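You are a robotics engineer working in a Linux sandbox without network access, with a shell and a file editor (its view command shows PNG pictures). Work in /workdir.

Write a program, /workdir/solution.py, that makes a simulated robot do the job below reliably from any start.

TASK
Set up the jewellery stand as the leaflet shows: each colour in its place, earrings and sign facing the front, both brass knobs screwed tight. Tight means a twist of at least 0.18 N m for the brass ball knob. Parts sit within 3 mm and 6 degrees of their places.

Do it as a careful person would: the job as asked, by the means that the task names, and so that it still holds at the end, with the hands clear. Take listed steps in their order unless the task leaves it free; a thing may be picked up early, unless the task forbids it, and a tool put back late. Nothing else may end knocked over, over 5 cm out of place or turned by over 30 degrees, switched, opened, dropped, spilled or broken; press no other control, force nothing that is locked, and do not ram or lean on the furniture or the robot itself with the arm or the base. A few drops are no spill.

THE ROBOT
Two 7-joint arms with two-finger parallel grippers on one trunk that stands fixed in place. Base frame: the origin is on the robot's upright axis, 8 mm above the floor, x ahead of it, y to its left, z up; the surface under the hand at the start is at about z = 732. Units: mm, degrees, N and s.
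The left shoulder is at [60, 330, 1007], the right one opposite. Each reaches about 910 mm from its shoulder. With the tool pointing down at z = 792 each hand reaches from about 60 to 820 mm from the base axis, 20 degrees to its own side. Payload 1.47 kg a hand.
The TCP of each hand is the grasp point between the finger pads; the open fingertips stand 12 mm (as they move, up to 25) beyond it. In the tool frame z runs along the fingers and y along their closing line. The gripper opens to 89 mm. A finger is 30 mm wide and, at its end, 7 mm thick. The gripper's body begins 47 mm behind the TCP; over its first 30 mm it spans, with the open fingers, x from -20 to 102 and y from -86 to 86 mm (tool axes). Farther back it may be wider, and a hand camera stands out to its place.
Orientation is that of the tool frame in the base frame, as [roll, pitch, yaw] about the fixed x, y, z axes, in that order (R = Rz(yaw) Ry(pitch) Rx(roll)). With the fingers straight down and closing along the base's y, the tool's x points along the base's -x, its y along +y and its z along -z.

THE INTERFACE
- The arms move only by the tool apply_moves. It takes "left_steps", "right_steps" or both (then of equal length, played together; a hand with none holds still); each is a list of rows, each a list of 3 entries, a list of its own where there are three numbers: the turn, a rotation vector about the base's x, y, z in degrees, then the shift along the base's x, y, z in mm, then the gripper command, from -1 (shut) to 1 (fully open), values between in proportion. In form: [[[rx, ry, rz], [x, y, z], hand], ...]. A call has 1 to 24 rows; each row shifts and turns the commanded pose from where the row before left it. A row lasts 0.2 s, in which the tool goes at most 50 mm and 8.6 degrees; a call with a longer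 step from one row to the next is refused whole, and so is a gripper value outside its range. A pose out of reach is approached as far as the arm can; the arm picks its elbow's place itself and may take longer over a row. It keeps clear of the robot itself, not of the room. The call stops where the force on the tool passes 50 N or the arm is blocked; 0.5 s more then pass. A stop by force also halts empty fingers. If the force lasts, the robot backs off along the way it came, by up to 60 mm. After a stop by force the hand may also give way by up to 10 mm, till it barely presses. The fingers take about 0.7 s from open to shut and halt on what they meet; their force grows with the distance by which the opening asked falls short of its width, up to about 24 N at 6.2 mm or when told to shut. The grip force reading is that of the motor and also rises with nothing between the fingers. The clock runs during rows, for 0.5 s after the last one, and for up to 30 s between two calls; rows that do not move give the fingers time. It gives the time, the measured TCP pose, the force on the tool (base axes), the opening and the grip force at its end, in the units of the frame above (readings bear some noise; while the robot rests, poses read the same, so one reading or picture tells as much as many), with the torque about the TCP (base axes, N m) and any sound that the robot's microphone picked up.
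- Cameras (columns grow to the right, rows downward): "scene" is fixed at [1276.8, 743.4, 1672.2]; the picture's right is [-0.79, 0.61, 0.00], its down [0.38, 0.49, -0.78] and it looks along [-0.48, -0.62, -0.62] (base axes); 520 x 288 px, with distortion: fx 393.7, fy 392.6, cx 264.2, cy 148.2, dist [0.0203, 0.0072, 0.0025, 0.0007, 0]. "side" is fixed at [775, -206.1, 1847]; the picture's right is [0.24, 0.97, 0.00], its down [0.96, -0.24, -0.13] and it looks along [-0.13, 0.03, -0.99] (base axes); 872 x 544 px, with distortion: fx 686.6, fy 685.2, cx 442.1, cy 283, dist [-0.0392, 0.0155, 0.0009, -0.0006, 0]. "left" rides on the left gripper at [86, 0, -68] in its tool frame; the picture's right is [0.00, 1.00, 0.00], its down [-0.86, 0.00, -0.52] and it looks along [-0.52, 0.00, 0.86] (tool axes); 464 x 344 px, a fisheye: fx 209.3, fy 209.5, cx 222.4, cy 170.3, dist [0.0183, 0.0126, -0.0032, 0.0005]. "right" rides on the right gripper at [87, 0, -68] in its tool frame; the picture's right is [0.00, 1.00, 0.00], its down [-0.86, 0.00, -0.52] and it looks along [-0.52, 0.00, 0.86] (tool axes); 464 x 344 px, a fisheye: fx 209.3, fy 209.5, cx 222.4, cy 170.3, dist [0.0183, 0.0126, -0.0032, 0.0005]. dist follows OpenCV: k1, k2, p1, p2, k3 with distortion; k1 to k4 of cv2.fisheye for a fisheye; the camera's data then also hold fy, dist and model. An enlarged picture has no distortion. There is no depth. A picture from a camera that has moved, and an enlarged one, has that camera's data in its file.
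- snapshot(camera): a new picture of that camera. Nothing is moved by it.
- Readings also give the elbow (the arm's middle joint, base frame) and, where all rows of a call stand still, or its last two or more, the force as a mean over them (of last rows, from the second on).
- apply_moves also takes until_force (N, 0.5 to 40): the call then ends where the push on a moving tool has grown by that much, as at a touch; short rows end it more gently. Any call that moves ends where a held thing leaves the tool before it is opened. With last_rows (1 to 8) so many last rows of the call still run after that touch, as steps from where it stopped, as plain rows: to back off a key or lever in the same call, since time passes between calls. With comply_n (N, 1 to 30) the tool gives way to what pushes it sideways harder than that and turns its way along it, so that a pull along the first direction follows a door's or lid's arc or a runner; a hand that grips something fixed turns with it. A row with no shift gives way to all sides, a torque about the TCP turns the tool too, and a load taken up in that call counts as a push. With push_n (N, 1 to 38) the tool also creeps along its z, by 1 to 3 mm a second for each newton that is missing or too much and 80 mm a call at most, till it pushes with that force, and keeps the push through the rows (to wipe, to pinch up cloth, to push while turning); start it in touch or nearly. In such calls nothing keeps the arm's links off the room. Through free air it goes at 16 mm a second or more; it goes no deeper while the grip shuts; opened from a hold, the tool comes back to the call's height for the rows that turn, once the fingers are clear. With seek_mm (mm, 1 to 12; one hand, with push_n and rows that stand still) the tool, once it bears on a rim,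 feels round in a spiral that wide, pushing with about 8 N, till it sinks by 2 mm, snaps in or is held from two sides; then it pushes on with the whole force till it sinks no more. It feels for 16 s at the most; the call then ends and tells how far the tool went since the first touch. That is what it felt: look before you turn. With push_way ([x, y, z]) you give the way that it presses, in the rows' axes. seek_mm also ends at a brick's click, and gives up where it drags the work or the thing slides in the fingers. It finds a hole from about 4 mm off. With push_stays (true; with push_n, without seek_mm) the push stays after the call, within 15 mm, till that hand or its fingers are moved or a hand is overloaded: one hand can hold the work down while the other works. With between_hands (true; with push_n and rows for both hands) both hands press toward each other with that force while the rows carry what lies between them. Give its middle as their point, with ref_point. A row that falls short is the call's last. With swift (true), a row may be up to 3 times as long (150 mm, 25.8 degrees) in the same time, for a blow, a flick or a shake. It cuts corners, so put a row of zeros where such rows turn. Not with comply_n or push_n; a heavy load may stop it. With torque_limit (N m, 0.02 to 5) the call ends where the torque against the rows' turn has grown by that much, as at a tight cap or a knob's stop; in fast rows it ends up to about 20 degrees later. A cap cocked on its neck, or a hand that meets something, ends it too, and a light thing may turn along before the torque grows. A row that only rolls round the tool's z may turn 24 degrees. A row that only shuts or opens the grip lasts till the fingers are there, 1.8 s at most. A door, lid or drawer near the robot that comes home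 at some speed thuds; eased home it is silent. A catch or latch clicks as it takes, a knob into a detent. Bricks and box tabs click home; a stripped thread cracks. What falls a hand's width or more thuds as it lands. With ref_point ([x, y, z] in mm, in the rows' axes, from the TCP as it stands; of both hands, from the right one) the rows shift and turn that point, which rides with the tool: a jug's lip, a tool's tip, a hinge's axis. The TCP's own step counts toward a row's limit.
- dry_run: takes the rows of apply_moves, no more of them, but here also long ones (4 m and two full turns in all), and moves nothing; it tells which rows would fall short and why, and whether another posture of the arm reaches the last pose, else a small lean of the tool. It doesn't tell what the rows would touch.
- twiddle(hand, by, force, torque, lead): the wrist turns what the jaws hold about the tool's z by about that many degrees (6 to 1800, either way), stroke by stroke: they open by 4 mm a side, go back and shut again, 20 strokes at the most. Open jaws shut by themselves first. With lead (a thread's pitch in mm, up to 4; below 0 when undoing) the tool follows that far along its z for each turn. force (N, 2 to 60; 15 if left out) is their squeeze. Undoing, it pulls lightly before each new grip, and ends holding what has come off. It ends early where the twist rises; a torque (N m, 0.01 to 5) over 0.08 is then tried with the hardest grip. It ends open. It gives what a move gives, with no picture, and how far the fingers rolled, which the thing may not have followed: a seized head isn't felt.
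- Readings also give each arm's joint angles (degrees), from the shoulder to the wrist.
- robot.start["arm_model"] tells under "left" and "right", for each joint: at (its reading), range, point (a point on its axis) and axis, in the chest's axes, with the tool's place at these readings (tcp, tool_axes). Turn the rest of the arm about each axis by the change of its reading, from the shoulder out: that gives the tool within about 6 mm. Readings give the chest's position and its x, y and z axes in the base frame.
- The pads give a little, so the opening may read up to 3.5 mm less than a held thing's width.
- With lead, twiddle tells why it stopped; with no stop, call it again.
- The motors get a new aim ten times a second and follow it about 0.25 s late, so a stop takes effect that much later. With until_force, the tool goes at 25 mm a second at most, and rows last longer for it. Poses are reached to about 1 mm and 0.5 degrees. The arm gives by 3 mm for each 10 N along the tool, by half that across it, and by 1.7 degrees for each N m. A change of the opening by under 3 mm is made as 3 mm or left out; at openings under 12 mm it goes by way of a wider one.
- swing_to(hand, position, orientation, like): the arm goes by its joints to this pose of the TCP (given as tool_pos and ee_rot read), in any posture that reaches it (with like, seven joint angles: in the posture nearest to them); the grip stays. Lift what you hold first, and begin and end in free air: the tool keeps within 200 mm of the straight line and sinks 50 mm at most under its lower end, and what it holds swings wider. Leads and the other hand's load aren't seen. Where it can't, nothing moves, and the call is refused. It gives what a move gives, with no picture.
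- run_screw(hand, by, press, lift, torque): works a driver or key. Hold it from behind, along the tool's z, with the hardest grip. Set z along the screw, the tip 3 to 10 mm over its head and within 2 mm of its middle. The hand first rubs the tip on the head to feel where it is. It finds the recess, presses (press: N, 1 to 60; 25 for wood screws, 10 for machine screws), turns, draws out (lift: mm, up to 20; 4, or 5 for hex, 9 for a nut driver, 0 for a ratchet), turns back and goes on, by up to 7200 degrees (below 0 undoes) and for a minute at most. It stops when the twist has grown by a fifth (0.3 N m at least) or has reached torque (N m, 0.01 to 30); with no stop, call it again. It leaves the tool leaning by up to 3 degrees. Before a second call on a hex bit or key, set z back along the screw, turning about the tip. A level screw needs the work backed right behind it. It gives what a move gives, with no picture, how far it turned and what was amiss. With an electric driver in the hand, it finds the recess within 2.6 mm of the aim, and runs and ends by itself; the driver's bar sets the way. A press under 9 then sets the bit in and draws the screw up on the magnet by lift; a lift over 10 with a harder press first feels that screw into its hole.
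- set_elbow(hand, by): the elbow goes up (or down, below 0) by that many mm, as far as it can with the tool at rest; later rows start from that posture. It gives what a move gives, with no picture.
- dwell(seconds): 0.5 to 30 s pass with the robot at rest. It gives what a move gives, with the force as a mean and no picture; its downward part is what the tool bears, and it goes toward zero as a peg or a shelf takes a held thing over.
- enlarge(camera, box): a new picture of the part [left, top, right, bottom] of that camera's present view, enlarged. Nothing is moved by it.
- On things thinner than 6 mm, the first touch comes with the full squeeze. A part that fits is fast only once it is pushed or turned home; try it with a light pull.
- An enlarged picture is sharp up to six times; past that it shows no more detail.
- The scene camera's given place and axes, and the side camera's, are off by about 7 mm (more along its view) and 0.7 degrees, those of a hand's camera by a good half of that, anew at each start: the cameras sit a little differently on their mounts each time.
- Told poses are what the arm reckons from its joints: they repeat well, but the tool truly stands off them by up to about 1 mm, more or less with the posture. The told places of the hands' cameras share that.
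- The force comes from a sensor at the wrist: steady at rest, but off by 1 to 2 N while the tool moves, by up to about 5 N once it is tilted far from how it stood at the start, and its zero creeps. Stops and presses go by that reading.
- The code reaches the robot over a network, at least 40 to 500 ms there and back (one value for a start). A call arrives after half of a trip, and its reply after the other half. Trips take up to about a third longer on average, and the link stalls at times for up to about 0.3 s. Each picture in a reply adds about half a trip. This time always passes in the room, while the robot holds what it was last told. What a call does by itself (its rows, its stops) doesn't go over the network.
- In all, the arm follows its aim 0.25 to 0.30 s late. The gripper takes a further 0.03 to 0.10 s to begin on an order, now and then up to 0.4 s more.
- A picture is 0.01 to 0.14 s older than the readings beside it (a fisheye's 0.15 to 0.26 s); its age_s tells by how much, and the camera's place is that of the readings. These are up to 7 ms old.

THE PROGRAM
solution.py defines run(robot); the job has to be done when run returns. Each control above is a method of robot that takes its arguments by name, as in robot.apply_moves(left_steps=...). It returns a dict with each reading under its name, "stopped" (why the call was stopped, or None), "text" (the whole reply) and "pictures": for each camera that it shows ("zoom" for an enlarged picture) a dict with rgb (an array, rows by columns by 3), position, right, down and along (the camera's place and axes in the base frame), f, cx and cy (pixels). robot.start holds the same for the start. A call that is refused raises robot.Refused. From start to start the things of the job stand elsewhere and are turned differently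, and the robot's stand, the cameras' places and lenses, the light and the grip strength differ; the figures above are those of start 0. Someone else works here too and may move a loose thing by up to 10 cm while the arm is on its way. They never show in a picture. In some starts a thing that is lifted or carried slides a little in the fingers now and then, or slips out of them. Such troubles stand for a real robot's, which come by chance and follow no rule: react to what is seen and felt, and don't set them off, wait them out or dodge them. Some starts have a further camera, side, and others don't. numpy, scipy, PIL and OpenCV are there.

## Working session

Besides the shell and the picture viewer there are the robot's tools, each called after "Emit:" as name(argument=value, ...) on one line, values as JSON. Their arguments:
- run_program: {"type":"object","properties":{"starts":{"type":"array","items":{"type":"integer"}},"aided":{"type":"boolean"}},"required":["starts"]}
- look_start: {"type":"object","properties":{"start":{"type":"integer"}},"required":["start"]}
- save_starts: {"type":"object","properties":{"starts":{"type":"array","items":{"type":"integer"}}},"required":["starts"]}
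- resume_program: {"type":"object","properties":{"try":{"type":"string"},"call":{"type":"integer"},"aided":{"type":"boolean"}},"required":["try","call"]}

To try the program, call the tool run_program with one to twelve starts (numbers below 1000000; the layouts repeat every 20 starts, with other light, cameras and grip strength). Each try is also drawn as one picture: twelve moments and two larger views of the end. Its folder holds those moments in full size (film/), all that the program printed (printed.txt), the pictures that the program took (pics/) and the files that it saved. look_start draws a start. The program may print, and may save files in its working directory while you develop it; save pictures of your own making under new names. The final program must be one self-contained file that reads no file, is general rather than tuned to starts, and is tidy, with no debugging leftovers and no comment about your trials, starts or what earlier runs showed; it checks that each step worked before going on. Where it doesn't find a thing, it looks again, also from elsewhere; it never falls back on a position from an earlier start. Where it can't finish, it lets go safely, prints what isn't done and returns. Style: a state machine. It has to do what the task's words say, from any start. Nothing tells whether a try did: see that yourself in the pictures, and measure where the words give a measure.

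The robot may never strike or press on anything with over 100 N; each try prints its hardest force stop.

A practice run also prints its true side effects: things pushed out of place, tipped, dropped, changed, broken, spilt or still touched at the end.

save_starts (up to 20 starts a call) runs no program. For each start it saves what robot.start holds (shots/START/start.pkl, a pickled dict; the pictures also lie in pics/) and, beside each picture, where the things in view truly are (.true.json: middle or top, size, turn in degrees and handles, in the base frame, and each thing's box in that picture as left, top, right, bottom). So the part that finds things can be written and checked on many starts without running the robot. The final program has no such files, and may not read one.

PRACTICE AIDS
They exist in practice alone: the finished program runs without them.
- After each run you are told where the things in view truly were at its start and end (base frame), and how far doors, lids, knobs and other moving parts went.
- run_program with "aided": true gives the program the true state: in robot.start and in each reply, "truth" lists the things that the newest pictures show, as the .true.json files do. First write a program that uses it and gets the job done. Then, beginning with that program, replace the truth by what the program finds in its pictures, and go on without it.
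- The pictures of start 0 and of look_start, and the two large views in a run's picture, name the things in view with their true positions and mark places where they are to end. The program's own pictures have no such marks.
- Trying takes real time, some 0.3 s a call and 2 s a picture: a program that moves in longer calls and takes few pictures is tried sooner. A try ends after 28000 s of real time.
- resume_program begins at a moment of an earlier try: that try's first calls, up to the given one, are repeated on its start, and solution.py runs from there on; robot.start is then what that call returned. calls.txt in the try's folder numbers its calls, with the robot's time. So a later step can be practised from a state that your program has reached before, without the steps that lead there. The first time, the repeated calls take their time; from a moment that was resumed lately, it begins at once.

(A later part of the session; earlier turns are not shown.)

```bash
cd /workdir && cat src/60_job.py
```

```text
# ---------------------------------------------------------------------------
# The job, as a state machine
# ---------------------------------------------------------------------------

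SIGHTING = 25.0
MOST_ATTEMPTS, MOST_MISSES, MOST_NUDGES = 16, 4, 10
KNOB_OPENING = KNOB_WIDTH + 12
TIGHT, FIRM = 0.21, 0.26  # N m: the least twist that counts, and the twist to aim at

State = enum.Enum("State", "SURVEY CHOOSE LOCATE PLAN APPROACH DRAG GRASP CARRY ALIGN SEAT SET_DOWN RELEASE VERIFY "
                           "NUDGE MOUNT SCREW TIGHTEN INSPECT RECOVER FINISH")


@dataclass(eq=False)
class Step:
    """Filling one place on the stand or, if there are solids to keep off, moving a part out of their way."""

    kind: str
    index: int = 0
    part: Thing = None
    keep_off: list = field(default_factory=list)
    tight: bool = False
    done: bool = False
    attempts: int = 0
    nudges: int = 0
    balance: float = 0.3  # Where the top of a card or the sign is thought to be when it stands on its edge.

    def takes(self, part):
        return part.kind == self.kind and (self.kind not in LEAFLET_COLOURS
                                           or part.colour == LEAFLET_COLOURS[self.kind][self.index])

    def __str__(self):
        return f"clearing away the {self.part}" if self.keep_off else f"{self.kind} {self.index + 1}"


def sits_at(part, place):
    """Whether a part is straight and fully down in a place, which then holds it within the tolerance."""
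    off, period = inverse(place) @ part.pose, SYMMETRY[part.kind]
    twist = abs((heading(off[:3, 0]) + period / 2) % period - period / 2) if period else 0
    miss = apply(off, part.shape.middle) - part.shape.middle
    return norm(miss[:2]) < 5 and abs(miss[2]) < 2.8 and max(tilt_of(off), twist) < 4.5


def lean_in(part, slot):
    """The angle by which a card or the sign leans forward in its slot."""
    top = apply(inverse(slot) @ part.pose, 2 * part.shape.middle * Z)
    return float(np.clip(np.degrees(top[0] / (top[2] - 5)), -SLOT_PLAY, SLOT_PLAY))


class Job:
    """Each state is a method that returns the next state, or raises a Setback."""

    def __init__(self, robot):
        link, self.scene = Link(robot), Scene()
        self.hands = left, right = [Hand(link, self.scene, side) for side in ("left", "right")]
        left.other, right.other = right, left
        self.lookout = Lookout(self.scene, self.hands)
        self.steps = [Step(kind, index) for kind, places in PLACES.items() for index in range(len(places))]
        self.step, self.hand, self.move, self.target = self.steps[0], right, None, None
        self.snags, self.failed = collections.Counter(), collections.defaultdict(list)
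        self.stroke, self.turned, self.misses = [], 0.0, 0
        self.surveyed = self.inspected = False

    def run(self, state=State.SURVEY):
        while state:
            try:
                state = getattr(self, "on_" + state.name.lower())()
            except Setback as setback:
                print(f"{self.step}: {setback}")
                self.step.attempts += 1
                state = State.RECOVER if self.step.attempts < MOST_ATTEMPTS else State.FINISH

    @property
    def part(self):
        return self.step.part

    def place(self, step):
        return self.scene.places(step.kind)[step.index]

    def planner(self):
        return Planner(self.scene, self.hands, self.part, self.failed[self.part])

    def entry(self, reach):
        """How far above a station the part begins to engage with it."""
        return FITS[self.part.kind][1] if reach.station.seat else 0

    def tool_for_pick(self):
        return self.part.pose @ self.move.pick.variant @ self.move.grasp.pose

    def tool_over(self, pose, height):
        return shift(z=height) @ pose @ self.move.put.variant @ inverse(self.hand.grip)

    def height_left(self):
        """How far the held part is above its target."""
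        return (self.hand.tool - self.tool_over(self.target, 0))[2, 3]

    def blame_grasp(self, complaint):
        self.failed[self.part].append((self.hand, self.move.grasp))
        return Setback(complaint)

    def clear_away(self, parts, solids):
        self.steps[:0] = [Step(part.kind, part=part, keep_off=solids) for part in parts]
        return State.CHOOSE

    def judge(self, otherwise):
        """The state that follows from where the part has just been seen."""
        step, part, place = self.step, self.part, self.place(self.step)
        if step.keep_off:
            step.done = all(gap_between((part.shape, part.pose), solid, 45) >= 45 if solid[0] is SHAPES["plinth"]
                            else gap_between((part.shape, part.pose), solid, 12) >= 12 for solid in step.keep_off)
        elif step.kind == "knob":
            threaded = norm(apply(inverse(place), part.pose[:3, 3]) - 2 * Z) < 5
            if threaded and not step.tight:
                return State.MOUNT
            step.done = step.tight = threaded
        elif step.kind in SLOTTED:
            lean = lean_in(part, place)
            step.done = sits_at(part, place @ turn(lean * Y, 5 * Z))
            if step.done and self.inspected and abs(lean) > np.interp(step.nudges, [0, MOST_NUDGES], [2.2, SLOT_PLAY]):
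                step.done = False
                return State.NUDGE
        else:
            step.done = sits_at(part, place)
        return State.CHOOSE if step.done else otherwise

    def on_survey(self):
        scene, kinds = self.scene, list(PLACES)
        for hand in self.hands:
            hand.unfold()
        self.lookout.survey()
        self.surveyed = True
        self.steps = [Step(s.kind, s.index, tight=s.tight, attempts=s.attempts) for s in self.steps if not s.keep_off]
        self.steps.sort(key=lambda s: (kinds.index(s.kind), -norm(self.place(s)[:3, 3] - scene.tray_of(s.kind).middle)))
        return self.clear_away(scene.overshadowed(), [(scene.plinth.shape, scene.plinth.pose)])

    def on_choose(self):
        """Take the next step. Among steps of one kind, parts that have given trouble come last."""
        waiting = [step for step in self.steps if not step.done]
        if not self.surveyed or not waiting:
            return State.INSPECT if self.surveyed else State.SURVEY
        placed = [step.part for step in self.steps if step.done and not step.keep_off]
        pairs = [(step, part) for step in waiting for part in self.scene.parts
                 if step.kind == waiting[0].kind and step.takes(part) and part not in placed]

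        def rank(pair):
            step, part = pair
            there = part.pose is not None and norm((part.pose - self.place(step))[:3, 3]) < 8
            return (not there, self.snags[part], waiting.index(step), part is not step.part,
                    999 if part.pose is None else tilt_of(part.pose))

        self.step, self.step.part = (waiting[0], waiting[0].part) if waiting[0].keep_off else min(pairs, key=rank)
        return State.LOCATE

    def on_locate(self):
        if self.part.pose is None or not self.lookout.locate(self.part):
            self.lookout.search(self.part)
        return self.judge(State.PLAN)

    def on_plan(self):
        step, part, planner = self.step, self.part, self.planner()
        step.attempts += 1
        if step.attempts >= MOST_ATTEMPTS:
            raise Setback("too many attempts")
        if step.keep_off:
            self.move = planner.carry_aside(step.keep_off)
            step.done = not self.move
            return State.APPROACH if self.move else State.CHOOSE
        way = way_into(part.kind, self.place(step))
        if not self.scene.in_the_way(part, way):
            self.move = planner.first_carry(self.place(step))
            if not self.move and (self.snags[part] or len(PLACES[part.kind]) == 1):
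                self.move = planner.drag(self.place(step))
            if not self.move:
                self.snags[part] += 1
                raise Setback(f"no grip takes the {part} to its place for now")
            if not self.move.drags:
                return State.APPROACH
            way = way_along(part.pose, self.move.put.station.pose)
        blockers = self.scene.in_the_way(part, way)
        return self.clear_away(blockers, [(part.shape, pose) for pose in way]) if blockers else State.APPROACH

    def on_approach(self):
        self.hand = hand = self.move.hand
        part = self.part
        hand.open(self.move.pick.opening)
        hand.travel(shift(z=HOVER) @ self.tool_for_pick())
        score, pose = self.scene.refind(part, hand.zoom(part.middle, part.shape.radius + 15))
        if score < FAINT:
            raise self.blame_grasp(f"the {part} is no longer where it was")
        part.pose, self.inspected = pose, False
        return State.DRAG if self.move.drags else State.GRASP

    def on_drag(self):
        hand, end = self.hand, self.move.put.station.pose
        hand.lower_to(shift(z=2) @ self.tool_for_pick())
        hand.press(2, 5)
        tool = end @ self.move.grasp.pose
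        hand.slide(straight(hand.aim, shift(z=(hand.aim - tool)[2, 3]) @ tool, 3), 5)
        hand.rise(HOVER)
        self.part.pose = end
        return State.LOCATE

    def on_grasp(self):
        hand = self.hand
        if hand.lower_to(self.tool_for_pick()) > 2:
            raise self.blame_grasp("the fingers have met something on their way down")
        self.part.pose = self.part.pose @ self.move.pick.variant
        if not hand.pinch(self.part, self.move.grasp.width):
            raise self.blame_grasp(f"the fingers have not shut on the {self.part}")
        hand.rise(max(22, self.entry(self.move.pick) + 8))
        self.misses = 0
        return State.CARRY

    def on_carry(self):
        self.hand.travel(self.tool_over(self.move.put.station.pose, self.entry(self.move.put) + SIGHTING))
        return State.ALIGN

    def on_align(self):
        """Measure the held part and its target in the same pictures."""
        scene, hand, part, move, station = self.scene, self.hand, self.part, self.move, self.move.put.station
        mouth = apply(station.pose, self.entry(move.put) * Z)
        pictures = [hand.zoom((part.middle + mouth) / 2, part.shape.radius + SIGHTING), hand.snapshot()]
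        if hand.regrip(pictures[0]) and self.misses < MOST_MISSES:
            self.misses += 1
            move.put = self.planner().put_down(hand, station) or move.put
            return State.CARRY
        board, change = scene.board_under(station.pose), None
        if board:
            change = scene.anchor(board, pictures, part)
        if change is not None:
            station.pose = change @ station.pose
        elif board is scene.plinth:
            self.surveyed = False
            raise Setback("the plinth is no longer where it was")
        on_stand = station.seat and board is scene.plinth
        self.target = scene.true_place(part.kind, station.pose, pictures) if on_stand else station.pose
        return State.SEAT if station.seat else State.SET_DOWN

    def on_seat(self):
        """Press the part home, rubbing it over the rim if it does not sink at once."""
        hand, kind, entry = self.hand, self.part.kind, self.entry(self.move.put)
        above, home = self.tool_over(self.target, entry + 2.5), FITS[kind][2]
        hand.go(straight(hand.aim, above, 7) + [above])
        weight = hand.weight
        hand.press(entry + 2.5, 6)
        if self.height_left() > home:
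            hand.slide([shift(*point) @ hand.aim for point in (*circle(1.5, 0, 10), 0 * Z)], 3)
            hand.press(self.height_left(), 6)
        self.misses += 1
        if self.height_left() <= home or (kind in SLOTTED and self.misses >= MOST_MISSES):
            return State.RELEASE
        hand.rise(9)
        if kind == "knob" and hand.weight > weight + 0.6:  # The post comes along, so the thread has taken.
            hand.press(9, 6)
            return State.RELEASE
        hand.rise(entry + 5)
        if self.misses >= MOST_MISSES:
            raise self.blame_grasp(f"the {self.part} does not go into its place")
        return State.CARRY

    def on_set_down(self):
        self.hand.lower_to(self.tool_over(self.target, -0.5))
        return State.RELEASE

    def on_release(self):
        self.hand.open(self.move.put.opening)
        self.hand.rise(HOVER)
        variant = self.move.put.variant
        self.part.pose = self.target @ variant if tilt_of(variant) < 1 else self.target
        return State.VERIFY if self.move.put.station.goal else State.LOCATE

    def on_verify(self):
        scene, part = self.scene, self.part
        score, pose = scene.find_in(part, [self.hand.zoom(part.middle, part.shape.radius + 15)], part.pose)
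        if score < LIKELY:
            return State.LOCATE
        part.pose = pose
        return self.judge(State.LOCATE)

    def on_nudge(self):
        """Straighten a plate: tip it back, which brings its foot to the slot's front, and ease its top forward."""
        step, side = self.step, np.sign(lean_in(self.part, self.place(self.step)))
        step.nudges += 1
        if side > 0:
            self.poke(1, -4.8)
        step.balance = self.poke(-1, np.clip(step.balance - side * (step.nudges > 1), -2.5, 2.5))
        self.part.pose = self.place(step)
        return State.VERIFY

    def poke(self, side, aim):
        """Push a plate's top from the front (1) or from behind (-1) to an aim. Returns where it has been pushed to."""
        self.hand, touch = hand, _ = self.planner().poke(self.place(self.step), side)

        def tool_at(x):
            return self.place(self.step) @ shift(x) @ touch.pose

        hand.open(touch.width)
        hand.travel(shift(z=HOVER) @ tool_at(side * RUN_UP))
        self.scene.anchor(self.scene.plinth, [hand.zoom(self.part.middle, 70), hand.snapshot()])
        if hand.lower_to(tool_at(side * RUN_UP)) > 2:
            raise Setback("the fingers have met something on their way down")
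        hand.move(straight(hand.aim, tool_at(aim), 1) + [tool_at(aim)], until_force=3)
        reached = (hand.tool - tool_at(0))[:3, 3] @ self.place(self.step)[:3, 0]
        hand.go(straight(hand.aim, tool_at(aim + 5 * side), 1.5))
        hand.rise(HOVER)
        return reached

    def on_mount(self):
        """Bring open fingers round a knob that sits on its thread."""
        self.target = self.place(self.step)
        self.target[:2, 3] = (self.target[:2, 3] + self.part.pose[:2, 3]) / 2
        self.hand, grasp, yaws = self.planner().stroke(self.target)
        self.stroke, self.turned = [self.target @ turn(yaw * Z) @ grasp.pose for yaw in yaws], 0.0
        self.hand.open(KNOB_OPENING)
        self.hand.travel(shift(z=HOVER) @ self.stroke[0])
        if self.hand.lower_to(self.stroke[0]) > 2:
            raise Setback("the fingers have met something on their way down")
        return State.SCREW

    def on_screw(self):
        """Turn the knob by one stroke, and come back with open fingers."""
        hand = self.hand
        if self.turned > 1.7 * THREAD_TURNS * 360:
            raise Setback("the knob turns without getting tight")
        if not hand.shut(KNOB_WIDTH):
            raise Setback("the fingers have not shut on the knob")
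        resists = hand.move(self.stroke, torque_limit=0.15)
        self.unwind()
        return State.TIGHTEN if resists else State.SCREW

    def unwind(self):
        hand, stroke = self.hand, self.stroke
        here = np.argmin([norm(turn_between(tool, hand.tool)) for tool in stroke])
        self.turned += 10 + here * norm(turn_between(*stroke[:2]))
        hand.open(KNOB_OPENING)
        hand.go(straight(hand.aim, stroke[here]) + stroke[here::-1])

    def on_tighten(self):
        """Turn the knob on in small steps, until the wrist feels a firm twist."""
        hand, axis_point = self.hand, self.target[:3, 3]
        slack, most = hand.twist(axis_point), 0.0
        hand.shut(KNOB_WIDTH)
        for yaw in np.arange(2.5, min(33, 7.5 * len(self.stroke) - 7), 2.5):
            hand.go([turn(-yaw * Z, axis_point) @ self.stroke[0]] * 2)
            most = max(most, hand.twist(axis_point) - slack)
            if most >= FIRM:
                break
        self.unwind()
        if most < TIGHT:
            return State.SCREW
        print(f"{self.step}: tightened with {most:.2f} N m")
        self.step.tight, self.part.pose = True, self.target
        hand.rise(HOVER)
        return State.VERIFY

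    def on_inspect(self):
        """Look the stand over. Go back to the plates, which any jolt may tip, and to whatever is not plainly in place."""
        scene = self.scene
        if self.inspected:
            return State.FINISH
        self.inspected = True
        pictures = self.lookout.views(scene.plinth.middle + 40 * Z, 170, 2)
        scene.anchor(scene.plinth, pictures)
        for step in (step for step in self.steps if not step.keep_off):
            part = step.part
            score = scene.find_in(part, pictures, self.place(step))[0]
            step.done = score > FAINT and sits_at(part, self.place(step)) and step.kind not in SLOTTED
        return State.CHOOSE

    def on_recover(self):
        """Take a held part back to where it came from, or else set it down where it is; then get clear."""
        hand, move = self.hand, self.move
        if hand.held and move.pick:
            move.put, move.pick, self.misses = move.pick, None, 0
            return State.CARRY
        for hand in self.hands:
            hand.withdraw()
        return State.CHOOSE

    def on_finish(self):
        for hand in self.hands:
            try:
                hand.withdraw()
                hand.park()
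            except Setback as setback:
                print(f"Getting clear: {setback}")
        waiting = [str(step) for step in self.steps if not step.done and not step.keep_off]
        print("Not done: " + ", ".join(waiting) if waiting else "The stand is set up.")


def run(robot):
    Job(robot).run()
```

```bash
cd /workdir && cat dbg.py && cat t7.py && cat build.py
```

```text
import pickle,time,os,sys
np.set_printoptions(precision=1,suppress=True,linewidth=200)
LOG=open('log.txt','w');CALLS=[0];PICS=[];OLD={}
def log(*a): print(*a,file=LOG,flush=True)
def d(a,b): return np.r_[(b-a)[:3,3],turn_between(a,b)]
_call=Link.call
def call(self,name,**k):
    CALLS[0]+=1;r=_call(self,name,**k)
    snd=[l for l in r['text'].split('\n') if l.lower().startswith(('sound','heard','micro'))]
    if r.get('stopped') or snd: log('   call',CALLS[0],name,r.get('stopped'),snd)
    return r
Link.call=call
def keep(f):
    def g(self,*a):
        p=f(self,*a);p.n=CALLS[0];p.side=self.side;PICS.append(p);return p
    return g
Hand.zoom=keep(Hand.zoom);Hand.snapshot=keep(Hand.snapshot)
_fit=fit
def fit(pictures,shape,pose,blockers,*a,**k):
    r=_fit(pictures,shape,pose,blockers,*a,**k);who=sys._getframe(1).f_code.co_name
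    if who.startswith('on_') or who in('anchor','true_place'):
        nm=[n for n,s in SHAPES.items() if s is shape][0];m=shift(*shape.middle)
        fr=_fit(pictures,shape,r,blockers,1.6,5,3,3)
        log('   fit',who,nm,d(pose@m,r@m),'sup',np.array([100*edge_support(p,shape,r,blockers)[0] for p in pictures]).round(),'free',d(r@m,fr@m))
    return r
_find_in=Scene.find_in
def find_in(self,t,pics,seat):
    s,p=_find_in(self,t,pics,seat)
    if sys._getframe(1).f_code.co_name.startswith('on_'): log('   fit find_in',t,'%.2f'%s,None if p is None else d(seat,p))
    return s,p
Scene.find_in=find_in
ONLY=None
_survey=Job.on_survey
def on_survey(self):
    r=_survey(self)
    if ONLY: self.steps=[s for s in self.steps if s.kind in ONLY]
    return r
Job.on_survey=on_survey
_regrip=Hand.regrip
def regrip(self,p):
    old=self.grip;r=_regrip(self,p);m=shift(*self.held.shape.middle)
    log('   regrip',r,d(old@m,self.grip@m),'sup %.2f'%edge_support(p,self.held.shape,self.held.pose,self.scene.solids(self.held))[0]);return r
Hand.regrip=regrip
_press=Hand.press
def press(self,*a):
    t=self.tool;_press(self,*a);log('   press',d(t,self.tool)[:3],self.reading('force'))
Hand.press=press
def save(job,state):
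    sc=job.scene;pics=[]
    for p in PICS:
        im=np.ascontiguousarray(p.shot['rgb'][:,:,::-1])
        for t in sc.known():
            _,px,_=p.outline(t.shape,t.pose,sc.solids(t))
            for u,v in np.round(px).astype(int): im[v,u]=(0,0,255) if t.colour not in('red','pink') else (255,255,0)
        cv2.imwrite('o%04d_%s.png'%(p.n,job.last),im)
        pics.append((p.n,p.side,p.opening,p.shot))
    PICS.clear();OLD.setdefault(CALLS[0],[]).extend(pics);pics=OLD[CALLS[0]];link=job.hands[0].link;keepers=link.robot,link.readings;link.robot=None;link.readings={k:v for k,v in link.readings.items() if k not in('pictures','text')}
    with open('j%04d.pkl'%CALLS[0],'wb') as f: Pk(f).dump((job,state.name if state else None,pics))
    link.robot,link.readings=keepers
class Pk(pickle.Pickler):
    def reducer_override(self,o):
        if isinstance(o,Picture): return object.__new__,(Picture,),{k:v for k,v in o.__dict__.items() if not(isinstance(v,np.ndarray) and v.nbytes>1e5) and k not in('tints',)}
        return NotImplemented
    def persistent_id(self,o): return o.__name__ if isinstance(o,type) and globals().get(o.__name__) is o else None
class Un(pickle.Unpickler):
    def persistent_load(self,n): return globals()[n]
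class Stop(Exception): pass
def traced(name):
    f=getattr(Job,name)
    def g(self):
        self.last=name[3:]+'_'+self.step.kind+('X' if self.step.keep_off else str(self.step.index));t0=time.process_time();old=self.part.pose if self.part else None
        if STOP(self,name[3:]): raise Stop()
        try: r=f(self)
        except Setback as e: log(CALLS[0],self.last,'SETBACK',e);save(self,State.RECOVER);raise
        x='';h=self.hand;p=self.part
        if name=='on_survey': x=[self.scene.table,self.scene.plinth.middle]+[d(h.camera.told,h.camera.mount) for h in self.hands]+[str(p) for p in self.scene.parts if p.pose is None]
        if name=='on_locate': x=str(p),p.middle,'tilt %.0f'%angle(p.pose[:3,2],Z),'' if old is None else d(old,p.pose)[:3]
        if name=='on_plan' and r==State.APPROACH: m=self.move;x=m.hand.side,'cost %.1f'%m.cost,'drag'*m.drags,'goal' if m.put.station.goal else m.put.station.pose[:3,3],'lean %.0f/%.0f tilt %.0f'%(angle(self.tool_for_pick()[:3,2],-Z),angle((m.put.station.pose@m.put.variant@m.grasp.pose)[:3,2],-Z),tilt_of(m.put.station.pose@m.put.variant)),m.pick.opening,m.put.opening
        if name=='on_nudge': x=h.side,'lean %.0f'%angle(h.tool[:3,2],-Z),'from %.1f'%apply(inverse(self.place(self.step))@old,2*p.shape.middle*Z)[0],'balance %.1f'%self.step.balance,'w',h.opening
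        if name=='on_mount': x=h.side,len(self.stroke),'lean %.0f'%angle(self.stroke[0][:3,2],-Z)
        if name=='on_tighten': x=r.name,self.turned
        if name in('on_grasp','on_carry'): x=h.opening,h.reading('grasp_force'),h.reading('force')
        if name=='on_seat': x=r.name,d(self.tool_over(self.target,0),h.tool),h.reading('force')
        if name=='on_verify': x=self.step.done,apply(inverse(self.place(self.step)),p.middle)-p.shape.middle,turn_between(np.eye(4),inverse(self.place(self.step))@p.pose),'lean %.1f'%lean_in(p,self.place(self.step)),[(t['name'][:4],t['tilt']) for t in h.link.readings.get('truth',[]) if 'card' in t['name']]
        if name not in('on_choose','on_release','on_screw','on_approach','on_carry','on_align') or r==State.CARRY: log(CALLS[0],self.last,*x,'%.0fs'%(time.process_time()-t0))
        save(self,r);return r
    setattr(Job,name,g)
STOP=lambda job,name:False
RESUME=None
def AFTER(job): pass
def run(robot):
    for n in dir(Job):
        if n.startswith('on_'): traced(n)
    t0=time.time()
    if RESUME:
        job,state,_=Un(open('/workdir/runs/%s/j%04d.pkl'%RESUME,'rb')).load();state=State[state];CALLS[0]=RESUME[1]
        link=job.hands[0].link;link.robot,link.readings=robot,dict(robot.start)
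    else: job,state=Job(robot),State.SURVEY
    try: job.run(state)
    except Stop: AFTER(job)
    T=job.hands[0].link.readings.get('truth')
    if T: print('tilts',' '.join('%s%d'%(t['name'].split()[-1][:2],t.get('tilt',0)) for t in T if t.get('tilt',0)>0))
    print('real %.0f s, cpu %.0f s'%(time.time()-t0,time.process_time()))
from t3 import *
rng=np.random.default_rng(int(sys.argv[1]))
fs=sorted(glob.glob('data/??.pkl'))[int(sys.argv[1])::4]
for f in fs:
  for kind in sys.argv[2].split(','):
    sc,hands=world(f);o=f[5:7]+' '+kind;t0=time.time()
    for k in PLACES:
        if k==kind: break
        for t,p in zip([t for t in sc.parts if t.kind==k],sc.places(k)): t.pose=p
    t=[t for t in sc.parts if t.kind==kind][0];place=sc.places(kind)[0];m0=t.middle
    for tilt,_ in [r for r in RESTS[kind] if r[0]][:2]*2:
        for _ in range(300):
            yaw=rng.uniform(0,360);P=centred(t.shape,turn(yaw*Z)@turn(tilt*Y),m0+rng.uniform(-70,70,3)*[1,1,0]+50*Z);P=shift(z=-sc.gap_below(t.shape,P))@P
            if not sc.in_the_way(t,[P]) and np.ptp(sc.ground(apply(P,t.shape.cloud)))<1: break
        t.pose=P;o+=' | %d/%d '%(tilt,yaw)
        for n in range(6):
            t1=time.time();Pl=Planner(sc,hands,t);cr=Pl.first_carry(place) or Pl.drag(place)
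            if time.time()-t1>10: o+='(%.0fs)'%(time.time()-t1)
            if cr is None: o+='XXXX';break
            o+='D' if cr.drags else '%s%.0f'%(cr.hand.side[0].upper() if tilt_of(cr.put.station.pose)<20 else cr.hand.side[0],cr.cost)
            t.pose=cr.put.station.pose
            if cr.put.station.goal: break
    print(o,flush=True)
import glob,sys
parts=[open(f).read().strip('\n') for f in sorted(glob.glob('/workdir/src/*.py'))+sys.argv[1:]]
open('/workdir/solution.py','w').write('\n\n\n'.join(parts)+'\n')
compile(open('/workdir/solution.py').read(),'solution.py','exec')
```

```bash
cd /workdir && : > x.py && python3 build.py dbg.py x.py && cp -r src src_036 && rm -f runs/03[0-4]_*/j*.pkl && df -h . | tail -1
```

```text
/dev/vda        252G   29G   53G  35% /
```

Emit:
run_program(starts=[68,69,70,71,72,73,74,75,76,77,78,79], aided=true)

```text
start 68: the program did not end by itself; ended at 81 s after 40 calls; force stops 0; side effects: none; picture: runs/036_start68/film.png
truly, at the start (base frame, mm): cream display plinth middle [723.0, 135.0, 743.0], turned 98.0 degrees; square brass post middle [704.0, -332.0, 790.0], turned 98.0 degrees; square brass post middle [696.0, -272.0, 790.0], turned 98.0 degrees; walnut bridge middle [816.0, -200.0, 761.0], turned 98.0 degrees; grey ring cone middle [760.0, -379.0, 758.0], turned 5.0 degrees; wide gold ring middle [661.0, 385.0, 751.0], turned -139.0 degrees; pink earring card middle [578.0, 537.0, 768.0], turned 98.0 degrees; green brooch pad middle [725.0, 468.0, 759.0], turned 98.0 degrees; grey ring cone middle [654.0, -317.0, 758.0], turned -78.0 degrees; wide red ring middle [669.0, 430.0, 751.0], turned 122.0 degrees; blue earring card middle [601.0, 363.0, 768.0], turned 98.0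 degrees; purple brooch pad middle [713.0, 553.0, 759.0], turned 98.0 degrees; grey ring cone middle [633.0, -58.0, 758.0], turned -111.0 degrees; wide teal ring middle [680.0, 317.0, 743.0], turned 40.0 degrees; yellow earring card middle [589.0, 450.0, 768.0], turned 98.0 degrees; orange brooch pad middle [736.0, 384.0, 759.0], turned 98.0 degrees
truly, at the end (base frame, mm): cream display plinth middle [723.0, 135.0, 743.0], turned 98.0 degrees; square brass post middle [704.0, -332.0, 790.0], turned 98.0 degrees; square brass post middle [696.0, -272.0, 790.0], turned 98.0 degrees; walnut bridge middle [816.0, -200.0, 761.0], turned 98.0 degrees; grey ring cone middle [760.0, -379.0, 758.0], turned 5.0 degrees; wide gold ring middle [661.0, 385.0, 751.0], turned -139.0 degrees; pink earring card middle [578.0, 537.0, 768.0], turned 98.0 degrees; green brooch pad middle [725.0, 468.0, 759.0], turned 98.0 degrees; grey ring cone middle [654.0, -317.0, 758.0], turned -78.0 degrees; wide red ring middle [669.0, 430.0, 751.0], turned 122.0 degrees; blue earring card middle [601.0, 363.0, 768.0], turned 98.0 degrees; purple brooch pad middle [713.0, 553.0, 759.0], turned 98.0 degrees; grey ring cone middle [633.0, -58.0, 758.0], turned -111.0 degrees; wide teal ring middle [680.0, 317.0, 743.0], turned 40.0 degrees; yellow earring card middle [589.0, 450.0, 768.0], turned 98.0 degrees; orange brooch pad middle [736.0, 384.0, 759.0], turned 98.0 degrees

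start 69: the simulator could not run this start; take another

start 70: the simulator could not run this start; take another

start 71: the simulator could not run this start; take another

start 72: the simulator could not run this start; take another

start 73: the program ran to its end; ended at 1983 s after 720 calls; force stops 0; side effects: none; picture: runs/036_start73/film.png
truly, at the start (base frame, mm): cream display plinth middle [696.0, 158.0, 759.0], turned 98.0 degrees; square brass post middle [681.0, -309.0, 806.0], turned 98.0 degrees; square brass post middle [672.0, -249.0, 806.0], turned 98.0 degrees; walnut bridge middle [792.0, -177.0, 777.0], turned 98.0 degrees; grey ring cone middle [718.0, -358.0, 774.0], turned -139.0 degrees; wide gold ring middle [614.0, 440.0, 768.0], turned -16.0 degrees; pink earring card middle [547.0, 559.0, 784.0], turned 98.0 degrees; green brooch pad middle [695.0, 491.0, 775.0], turned 98.0 degrees; grey ring cone middle [624.0, -287.0, 774.0], turned -149.0 degrees; wide red ring middle [621.0, 485.0, 768.0], turned 98.0 degrees; blue earring card middle [572.0, 385.0, 784.0], turned 98.0 degrees; purple brooch pad middle [717.0, 551.0, 775.0], turned -90.0 degrees; grey ring cone middle [648.0, -30.0, 774.0], turned 158.0 degrees; wide teal ring middle [639.0, 357.0, 768.0], turned -17.0 degrees; yellow earring card middle [559.0, 472.0, 784.0], turned 98.0 degrees; orange brooch pad middle [707.0, 407.0, 775.0], turned 98.0 degrees
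truly, at the end (base frame, mm): cream display plinth middle [696.0, 158.0, 759.0], turned 98.0 degrees; square brass post middle [648.0, 28.0, 812.0], turned 96.0 degrees; square brass post middle [613.0, 270.0, 812.0], turned 96.0 degrees; walnut bridge middle [631.0, 150.0, 849.0], turned -82.0 degrees; grey ring cone middle [639.0, 89.0, 873.0], turned -31.0 degrees; wide gold ring middle [640.0, 89.0, 871.0], turned -82.0 degrees; pink earring card middle [707.0, 84.0, 790.0], turned 98.0 degrees; green brooch pad middle [771.0, 57.0, 777.0], turned 98.0 degrees; grey ring cone middle [623.0, 212.0, 873.0], turned 84.0 degrees; wide red ring middle [631.0, 150.0, 871.0], turned 62.0 degrees; blue earring card middle [696.0, 158.0, 790.0], turned 98.0 degrees; purple brooch pad middle [760.0, 127.0, 777.0], turned -82.0 degrees; grey ring cone middle [631.0, 150.0, 873.0], turned 128.0 degrees; wide teal ring middle [623.0, 211.0, 871.0], turned -33.0 degrees; yellow earring card middle [686.0, 232.0, 790.0], turned 98.0 degrees; orange brooch pad middle [750.0, 197.0, 777.0], turned 98.0 degrees
knob 2: tightened with 0.31 N m
knob 1: tightened with 0.34 N m
The stand is set up.
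tilts ca1 ca1 ca1
real 2828 s, cpu 206 s

start 74: the program ran to its end; ended at 760 s after 354 calls; force stops 0; side effects: none; picture: runs/036_start74/film.png
truly, at the start (base frame, mm): cream display plinth middle [698.0, 193.0, 751.0], turned 103.0 degrees; square brass post middle [787.0, -254.0, 798.0], turned 106.0 degrees; square brass post middle [771.0, -196.0, 798.0], turned 106.0 degrees; walnut bridge middle [880.0, -108.0, 769.0], turned 106.0 degrees; grey ring cone middle [649.0, -48.0, 750.0], turned 101.0 degrees; wide gold ring middle [678.0, 473.0, 760.0], turned 100.0 degrees; pink earring card middle [593.0, 596.0, 776.0], turned 100.0 degrees; green brooch pad middle [743.0, 532.0, 767.0], turned 100.0 degrees; grey ring cone middle [697.0, -281.0, 766.0], turned 17.0 degrees; wide red ring middle [669.0, 524.0, 760.0], turned 100.0 degrees; blue earring card middle [622.0, 423.0, 776.0], turned 100.0 degrees; purple brooch pad middle [721.0, 581.0, 767.0], turned -171.0 degrees; grey ring cone middle [641.0, -135.0, 766.0], turned -38.0 degrees; wide teal ring middle [686.0, 421.0, 760.0], turned 100.0 degrees; yellow earring card middle [608.0, 510.0, 776.0], turned 100.0 degrees; orange brooch pad middle [757.0, 449.0, 767.0], turned 100.0 degrees
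truly, at the end (base frame, mm): cream display plinth middle [698.0, 193.0, 751.0], turned 103.0 degrees; square brass post middle [661.0, 59.0, 804.0], turned 103.0 degrees; square brass post middle [607.0, 297.0, 804.0], turned 103.0 degrees; walnut bridge middle [787.0, -137.0, 761.0], turned 106.0 degrees; grey ring cone middle [649.0, -48.0, 750.0], turned 101.0 degrees; wide gold ring middle [678.0, 473.0, 760.0], turned 100.0 degrees; pink earring card middle [593.0, 596.0, 776.0], turned 100.0 degrees; green brooch pad middle [743.0, 532.0, 767.0], turned 100.0 degrees; grey ring cone middle [697.0, -281.0, 766.0], turned 17.0 degrees; wide red ring middle [669.0, 524.0, 760.0], turned 100.0 degrees; blue earring card middle [622.0, 423.0, 776.0], turned 100.0 degrees; purple brooch pad middle [721.0, 581.0, 767.0], turned -171.0 degrees; grey ring cone middle [641.0, -135.0, 766.0], turned -38.0 degrees; wide teal ring middle [686.0, 421.0, 760.0], turned 100.0 degrees; yellow earring card middle [608.0, 510.0, 776.0], turned 100.0 degrees; orange brooch pad middle [757.0, 449.0, 767.0], turned 100.0 degrees
bridge 1: too many attempts
Not done: bridge 1, knob 2, knob 1, cone 3, cone 2, cone 1, ring 1, ring 2, ring 3, card 1, card 2, card 3, pad 1, pad 2, pad 3, sign 1
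tilts co106 ca1 ca1 ca1
real 1472 s, cpu 169 s

start 75: the program ran to its end; ended at 2062 s after 765 calls; force stops 0; side effects: none; picture: runs/036_start75/film.png
truly, at the start (base frame, mm): cream display plinth middle [700.0, 42.0, 744.0], turned 96.0 degrees; square brass post middle [710.0, -400.0, 790.0], turned 96.0 degrees; square brass post middle [704.0, -340.0, 790.0], turned 96.0 degrees; walnut bridge middle [827.0, -273.0, 762.0], turned 96.0 degrees; grey ring cone middle [612.0, -223.0, 742.0], turned 111.0 degrees; wide gold ring middle [647.0, 337.0, 752.0], turned 99.0 degrees; pink earring card middle [564.0, 462.0, 769.0], turned 99.0 degrees; green brooch pad middle [713.0, 396.0, 759.0], turned 99.0 degrees; grey ring cone middle [620.0, -368.0, 742.0], turned 105.0 degrees; wide red ring middle [619.0, 394.0, 752.0], turned 12.0 degrees; blue earring card middle [591.0, 288.0, 769.0], turned 99.0 degrees; purple brooch pad middle [740.0, 464.0, 759.0], turned 118.0 degrees; grey ring cone middle [606.0, -187.0, 743.0], turned 140.0 degrees; wide teal ring middle [655.0, 286.0, 752.0], turned 99.0 degrees; yellow earring card middle [578.0, 375.0, 769.0], turned 99.0 degrees; orange brooch pad middle [726.0, 312.0, 759.0], turned 99.0 degrees
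truly, at the end (base frame, mm): cream display plinth middle [700.0, 42.0, 744.0], turned 96.0 degrees; square brass post middle [648.0, -87.0, 796.0], turned 94.0 degrees; square brass post middle [621.0, 156.0, 796.0], turned 94.0 degrees; walnut bridge middle [635.0, 36.0, 834.0], turned -84.0 degrees; grey ring cone middle [642.0, -26.0, 857.0], turned 156.0 degrees; wide gold ring middle [641.0, -26.0, 855.0], turned 58.0 degrees; pink earring card middle [707.0, -33.0, 775.0], turned 96.0 degrees; green brooch pad middle [772.0, -61.0, 761.0], turned 6.0 degrees; grey ring cone middle [635.0, 36.0, 857.0], turned -17.0 degrees; wide red ring middle [635.0, 36.0, 855.0], turned -39.0 degrees; blue earring card middle [699.0, 42.0, 775.0], turned 96.0 degrees; purple brooch pad middle [764.0, 8.0, 761.0], turned 96.0 degrees; grey ring cone middle [629.0, 98.0, 857.0], turned -81.0 degrees; wide teal ring middle [629.0, 98.0, 855.0], turned 79.0 degrees; yellow earring card middle [692.0, 116.0, 775.0], turned 96.0 degrees; orange brooch pad middle [756.0, 78.0, 761.0], turned 96.0 degrees
knob 2: the knob turns without getting tight
knob 2: tightened with 0.35 N m
knob 1: tightened with 0.43 N m
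The stand is set up.
tilts ca1
real 2939 s, cpu 241 s

start 76: the simulator could not run this start; take another

start 77: the program did not end by itself; ended at 74 s after 39 calls; force stops 0; side effects: none; picture: runs/036_start77/film.png
truly, at the start (base frame, mm): cream display plinth middle [715.0, 22.0, 749.0], turned 101.0 degrees; square brass post middle [755.0, -428.0, 795.0], turned 104.0 degrees; square brass post middle [741.0, -370.0, 795.0], turned 104.0 degrees; walnut bridge middle [853.0, -285.0, 767.0], turned 104.0 degrees; grey ring cone middle [650.0, -310.0, 763.0], turned -160.0 degrees; wide gold ring middle [636.0, 294.0, 757.0], turned 101.0 degrees; pink earring card middle [549.0, 416.0, 774.0], turned 101.0 degrees; green brooch pad middle [700.0, 355.0, 764.0], turned 101.0 degrees; grey ring cone middle [710.0, -502.0, 763.0], turned 48.0 degrees; wide red ring middle [613.0, 338.0, 757.0], turned -39.0 degrees; blue earring card middle [581.0, 243.0, 774.0], turned 101.0 degrees; purple brooch pad middle [684.0, 439.0, 764.0], turned 101.0 degrees; grey ring cone middle [662.0, -376.0, 763.0], turned -59.0 degrees; wide teal ring middle [645.0, 243.0, 757.0], turned 101.0 degrees; yellow earring card middle [565.0, 330.0, 774.0], turned 101.0 degrees; orange brooch pad middle [715.0, 272.0, 764.0], turned 101.0 degrees
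truly, at the end (base frame, mm): cream display plinth middle [715.0, 22.0, 749.0], turned 101.0 degrees; square brass post middle [755.0, -428.0, 795.0], turned 104.0 degrees; square brass post middle [741.0, -370.0, 795.0], turned 104.0 degrees; walnut bridge middle [853.0, -285.0, 767.0], turned 104.0 degrees; grey ring cone middle [650.0, -310.0, 763.0], turned -160.0 degrees; wide gold ring middle [636.0, 294.0, 757.0], turned 101.0 degrees; pink earring card middle [549.0, 416.0, 774.0], turned 101.0 degrees; green brooch pad middle [700.0, 355.0, 764.0], turned 101.0 degrees; grey ring cone middle [710.0, -502.0, 763.0], turned 48.0 degrees; wide red ring middle [613.0, 338.0, 757.0], turned -39.0 degrees; blue earring card middle [581.0, 243.0, 774.0], turned 101.0 degrees; purple brooch pad middle [684.0, 439.0, 764.0], turned 101.0 degrees; grey ring cone middle [662.0, -376.0, 763.0], turned -59.0 degrees; wide teal ring middle [645.0, 243.0, 757.0], turned 101.0 degrees; yellow earring card middle [565.0, 330.0, 774.0], turned 101.0 degrees; orange brooch pad middle [715.0, 272.0, 764.0], turned 101.0 degrees

start 78: the program ran to its end; ended at 2612 s after 1075 calls; force stops 0; side effects: none; picture: runs/036_start78/film.png
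truly, at the start (base frame, mm): cream display plinth middle [694.0, -108.0, 756.0], turned 86.0 degrees; square brass post middle [578.0, -561.0, 803.0], turned 86.0 degrees; square brass post middle [582.0, -501.0, 803.0], turned 86.0 degrees; walnut bridge middle [715.0, -456.0, 774.0], turned 86.0 degrees; grey ring cone middle [586.0, -278.0, 771.0], turned 94.0 degrees; wide gold ring middle [687.0, 175.0, 764.0], turned 86.0 degrees; pink earring card middle [635.0, 315.0, 781.0], turned 86.0 degrees; green brooch pad middle [764.0, 217.0, 772.0], turned 86.0 degrees; grey ring cone middle [591.0, -387.0, 778.0], turned 86.0 degrees; wide red ring middle [691.0, 227.0, 764.0], turned 86.0 degrees; blue earring card middle [621.0, 140.0, 781.0], turned 86.0 degrees; purple brooch pad middle [771.0, 302.0, 772.0], turned 86.0 degrees; grey ring cone middle [529.0, -566.0, 771.0], turned -164.0 degrees; wide teal ring middle [683.0, 123.0, 764.0], turned 86.0 degrees; yellow earring card middle [628.0, 227.0, 781.0], turned 86.0 degrees; orange brooch pad middle [758.0, 132.0, 772.0], turned 86.0 degrees
truly, at the end (base frame, mm): cream display plinth middle [694.0, -108.0, 756.0], turned 86.0 degrees; square brass post middle [637.0, 18.0, 809.0], turned 84.0 degrees; square brass post middle [618.0, -225.0, 809.0], turned 83.0 degrees; walnut bridge middle [627.0, -104.0, 846.0], turned -94.0 degrees; grey ring cone middle [627.0, -103.0, 870.0], turned -152.0 degrees; wide gold ring middle [623.0, -166.0, 867.0], turned 24.0 degrees; pink earring card middle [688.0, -183.0, 787.0], turned 86.0 degrees; green brooch pad middle [744.0, -223.0, 774.0], turned 86.0 degrees; grey ring cone middle [631.0, -42.0, 870.0], turned 117.0 degrees; wide red ring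 middle [714.0, -50.0, 772.0], turned 115.0 degrees; blue earring card middle [694.0, -108.0, 787.0], turned 86.0 degrees; purple brooch pad middle [750.0, -153.0, 774.0], turned 86.0 degrees; grey ring cone middle [623.0, -166.0, 870.0], turned -148.0 degrees; wide teal ring middle [631.0, -41.0, 867.0], turned 71.0 degrees; yellow earring card middle [696.0, -33.0, 787.0], turned 86.0 degrees; orange brooch pad middle [756.0, -83.0, 774.0], turned 86.0 degrees
knob 2: tightened with 0.26 N m
knob 2: tightened with 0.30 N m
knob 2: tightened with 0.29 N m
knob 2: tightened with 0.27 N m
knob 2: tightened with 0.30 N m
knob 2: tightened with 0.33 N m
knob 2: tightened with 0.33 N m
knob 2: tightened with 0.31 N m
knob 2: tightened with 0.30 N m
knob 2: tightened with 0.30 N m
knob 2: tightened with 0.27 N m
knob 2: tightened with 0.28 N m
knob 2: tightened with 0.31 N m
knob 2: tightened with 0.33 N m
knob 2: tightened with 0.35 N m
knob 1: tightened with 0.27 N m
pad 3: the left arm finds no clear way
card 3: no hand has room to straighten the yellow card
card 3: no grip takes the yellow card to its place for now
card 3: no grip takes the yellow card to its place for now
card 3: no grip takes the yellow card to its place for now
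card 3: no grip takes the yellow card to its place for now
card 3: no grip takes the yellow card to its place for now
card 3: no grip takes the yellow card to its place for now
card 3: no grip takes the yellow card to its place for now
Not done: card 3, sign 1
tilts ca1 ri180 ca1 ca6
real 3626 s, cpu 390 s

start 79: the program ran to its end; ended at 1815 s after 723 calls; force stops 0; side effects: none; picture: runs/036_start79/film.png
truly, at the start (base frame, mm): cream display plinth middle [678.0, -31.0, 762.0], turned 90.0 degrees; square brass post middle [682.0, -496.0, 808.0], turned 95.0 degrees; square brass post middle [676.0, -436.0, 808.0], turned 95.0 degrees; walnut bridge middle [800.0, -370.0, 780.0], turned 95.0 degrees; grey ring cone middle [579.0, -310.0, 760.0], turned 119.0 degrees; wide gold ring middle [684.0, 254.0, 770.0], turned 90.0 degrees; pink earring card middle [621.0, 390.0, 787.0], turned 90.0 degrees; green brooch pad middle [758.0, 303.0, 777.0], turned 90.0 degrees; grey ring cone middle [590.0, -357.0, 760.0], turned 97.0 degrees; wide red ring middle [665.0, 320.0, 770.0], turned 77.0 degrees; blue earring card middle [622.0, 214.0, 787.0], turned 90.0 degrees; purple brooch pad middle [758.0, 388.0, 777.0], turned 90.0 degrees; grey ring cone middle [585.0, -230.0, 776.0], turned 150.0 degrees; wide teal ring middle [685.0, 202.0, 770.0], turned 90.0 degrees; yellow earring card middle [621.0, 302.0, 787.0], turned 90.0 degrees; orange brooch pad middle [759.0, 218.0, 777.0], turned 90.0 degrees
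truly, at the end (base frame, mm): cream display plinth middle [678.0, -31.0, 762.0], turned 90.0 degrees; square brass post middle [612.0, -153.0, 814.0], turned 88.0 degrees; square brass post middle [612.0, 91.0, 814.0], turned 88.0 degrees; walnut bridge middle [612.0, -31.0, 852.0], turned -89.0 degrees; grey ring cone middle [612.0, -93.0, 875.0], turned -19.0 degrees; wide gold ring middle [612.0, -93.0, 873.0], turned 51.0 degrees; pink earring card middle [679.0, -106.0, 793.0], turned 90.0 degrees; green brooch pad middle [738.0, -141.0, 779.0], turned 90.0 degrees; grey ring cone middle [612.0, -30.0, 875.0], turned 39.0 degrees; wide red ring middle [611.0, -31.0, 873.0], turned 29.0 degrees; blue earring card middle [678.0, -31.0, 793.0], turned 90.0 degrees; purple brooch pad middle [738.0, -71.0, 779.0], turned 90.0 degrees; grey ring cone middle [611.0, 31.0, 875.0], turned 152.0 degrees; wide teal ring middle [611.0, 32.0, 873.0], turned 73.0 degrees; yellow earring card middle [678.0, 44.0, 793.0], turned 90.0 degrees; orange brooch pad middle [738.0, -1.0, 779.0], turned 90.0 degrees
knob 2: tightened with 0.32 N m
knob 1: tightened with 0.36 N m
The stand is set up.
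tilts ca1 ca1
real 2683 s, cpu 204 s
```

```bash
cd /workdir && df -h . | tail -1 && free -g && nproc && ls -d runs/036* && for s in 68 77; do echo == $s; ls runs/036_start$s | head; cat runs/036_start$s/printed.txt | tail -5; tail -3 runs/036_start$s/calls.txt | cut -c1-200; cat runs/036_start$s/log.txt; done; dmesg 2>/dev/null | tail -5; du -sh runs/036*
```

```text
/dev/vda        252G   39G   43G  48% /
               total        used        free      shared  buff/cache   available
Mem:               3           0           2           0           0           3
Swap:              0           0           0
2
runs/036_start68
runs/036_start69
runs/036_start70
runs/036_start71
runs/036_start72
runs/036_start73
runs/036_start74
runs/036_start75
runs/036_start76
runs/036_start77
runs/036_start78
runs/036_start79
== 68
calls.txt
film
film.png
log.txt
pics
printed.txt
solution.py
38 77.7 s enlarge
39 80.8 s apply_moves
40 80.9 s enlarge
== 77
calls.txt
film
film.png
log.txt
pics
printed.txt
solution.py
37 70.5 s enlarge
38 73.8 s apply_moves
39 73.8 s enlarge
9.7M	runs/036_start68
5.9M	runs/036_start69
5.9M	runs/036_start70
5.9M	runs/036_start71
5.8M	runs/036_start72
2.0G	runs/036_start73
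765M	runs/036_start74
2.3G	runs/036_start75
5.6M	runs/036_start76
9.3M	runs/036_start77
2.9G	runs/036_start78
2.1G	runs/036_start79
```

```bash
cd /workdir && grep -v '^   fit\|press' runs/036_start74/log.txt | cut -c1-170 | sed -n 14,75p
```

```text
83 plan_post0 right cost 0.9  goal lean 17/17 tilt 0 30 30 0s
89 grasp_post0 14.0 27.9 [-0.2  0.  -0.6] 0s
   regrip False [ 0.1  0.3  0.2 -0.3 -0.   0.2] sup 0.84
94 seat_post0 RELEASE [ 0.3  0.1 -0.4 -0.3  0.5 -0.2] [-0.3  0.1  4.7] 0s
97 verify_post0 True [-0.8  0.1 -0.4] [-0.2  0.8  0.2] lean -0.0 [('pink', 1), ('blue', 1), ('yell', 1)] 0s
102 locate_bridge0 walnut bridge [ 879.9 -107.9  768.7] tilt 0 [-1.  -0.4  0. ] 1s
102 plan_bridge0 1s
106 locate_knobX gold knob [ 814.7 -168.1  769.3] tilt 0 [-0.4 -1.1 -0.9] 2s
106 plan_knobX right cost 2.1  [ 743.7 -330.   738.7] lean 17/17 tilt 0 41 41 1s
112 grasp_knobX 26.0 27.9 [ 0.2  0.3 -0.6] 0s
   regrip False [-0.  -0.3 -0.4  0.   0.  -0.2] sup 0.84
116 set_down_knobX 0s
123 locate_knobX gold knob [ 744.4 -330.7  753.3] tilt 0 [ 0.6 -0.7 -0.4] 2s
127 locate_bridge0 walnut bridge [ 880.  -107.9  768.7] tilt 1 [0.1 0.1 0. ] 1s
127 plan_bridge0 right cost 3.0 drag [ 781.9 -135.7  755.4] lean 40/40 tilt 1 60 60 1s
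135 drag_bridge0 0s
144 locate_bridge0 walnut bridge [ 841.5 -119.4  766. ] tilt 10 [60.6 16.5  4.7] 3s
144 plan_bridge0 right cost 1.3 drag [ 802.6 -132.4  760.1] lean 28/28 tilt 10 60 60 1s
151 drag_bridge0 0s
160 locate_bridge0 walnut bridge [ 836.  -121.8  765.3] tilt 10 [34.4 10.9 -0.7] 3s
160 plan_bridge0 right cost 1.6 drag [ 785.3 -137.1  758.8] lean 24/24 tilt 10 60 60 1s
167 drag_bridge0 0s
176 locate_bridge0 walnut bridge [ 832.1 -122.8  761.1] tilt 0 [46.8 14.4 -3.8] 3s
176 plan_bridge0 right cost 2.2 drag [ 757.  -143.8  755.1] lean 24/24 tilt 0 60 60 1s
184 drag_bridge0 0s
193 locate_bridge0 walnut bridge [ 787.3 -136.7  761. ] tilt 0 [30.3  7.1 -0.1] 3s
193 plan_bridge0 right cost 1.3 drag [ 747.  -148.6  755. ] lean 12/12 tilt 0 60 60 1s
200 drag_bridge0 0s
209 locate_bridge0 walnut bridge [ 787.2 -136.7  761.2] tilt 0 [40.2 11.8  0.2] 3s
209 plan_bridge0 right cost 1.3 drag [ 746.8 -148.7  755.2] lean 12/12 tilt 0 60 60 1s
216 drag_bridge0 0s
225 locate_bridge0 walnut bridge [ 787.1 -136.9  761.1] tilt 0 [40.2 11.8 -0.1] 3s
225 plan_bridge0 right cost 1.3 drag [ 746.8 -148.8  755.1] lean 12/12 tilt 0 60 60 1s
232 drag_bridge0 0s
241 locate_bridge0 walnut bridge [ 786.9 -137.   761.3] tilt 1 [40.  11.8  0.2] 3s
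241 plan_bridge0 right cost 1.3 drag [ 746.5 -148.9  755.3] lean 12/12 tilt 1 60 60 1s
248 drag_bridge0 0s
257 locate_bridge0 walnut bridge [ 786.8 -136.8  761.1] tilt 0 [40.3 12.1 -0.2] 3s
257 plan_bridge0 right cost 1.3 drag [ 746.5 -148.7  755.1] lean 12/12 tilt 0 60 60 1s
264 drag_bridge0 0s
273 locate_bridge0 walnut bridge [ 786.9 -136.8  761. ] tilt 0 [40.4 11.9 -0.1] 3s
273 plan_bridge0 right cost 1.3 drag [ 746.6 -148.8  755. ] lean 12/12 tilt 0 60 60 1s
280 drag_bridge0 0s
289 locate_bridge0 walnut bridge [ 787.  -136.8  761. ] tilt 0 [40.3 12.   0. ] 3s
289 plan_bridge0 right cost 1.3 drag [ 746.7 -148.7  755. ] lean 12/12 tilt 0 60 60 1s
296 drag_bridge0 0s
305 locate_bridge0 walnut bridge [ 787.  -136.5  761. ] tilt 0 [40.2 12.2  0. ] 3s
305 plan_bridge0 right cost 1.3 drag [ 746.6 -148.5  755. ] lean 12/12 tilt 0 60 60 1s
312 drag_bridge0 0s
321 locate_bridge0 walnut bridge [ 786.8 -136.7  761.1] tilt 1 [40.1 11.7  0.1] 4s
321 plan_bridge0 right cost 1.3 drag [ 746.5 -148.6  755.1] lean 12/12 tilt 1 60 60 1s
328 drag_bridge0 0s
337 locate_bridge0 walnut bridge [ 786.8 -136.5  761.2] tilt 1 [40.3 12.   0.1] 4s
337 plan_bridge0 right cost 1.3 drag [ 746.5 -148.5  755.2] lean 12/12 tilt 1 60 60 1s
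344 drag_bridge0 0s
353 locate_bridge0 walnut bridge [ 786.5 -136.4  761.2] tilt 1 [40. 12.  0.] 4s
353 plan_bridge0 SETBACK too many attempts
354 finish_bridge0 0s
```

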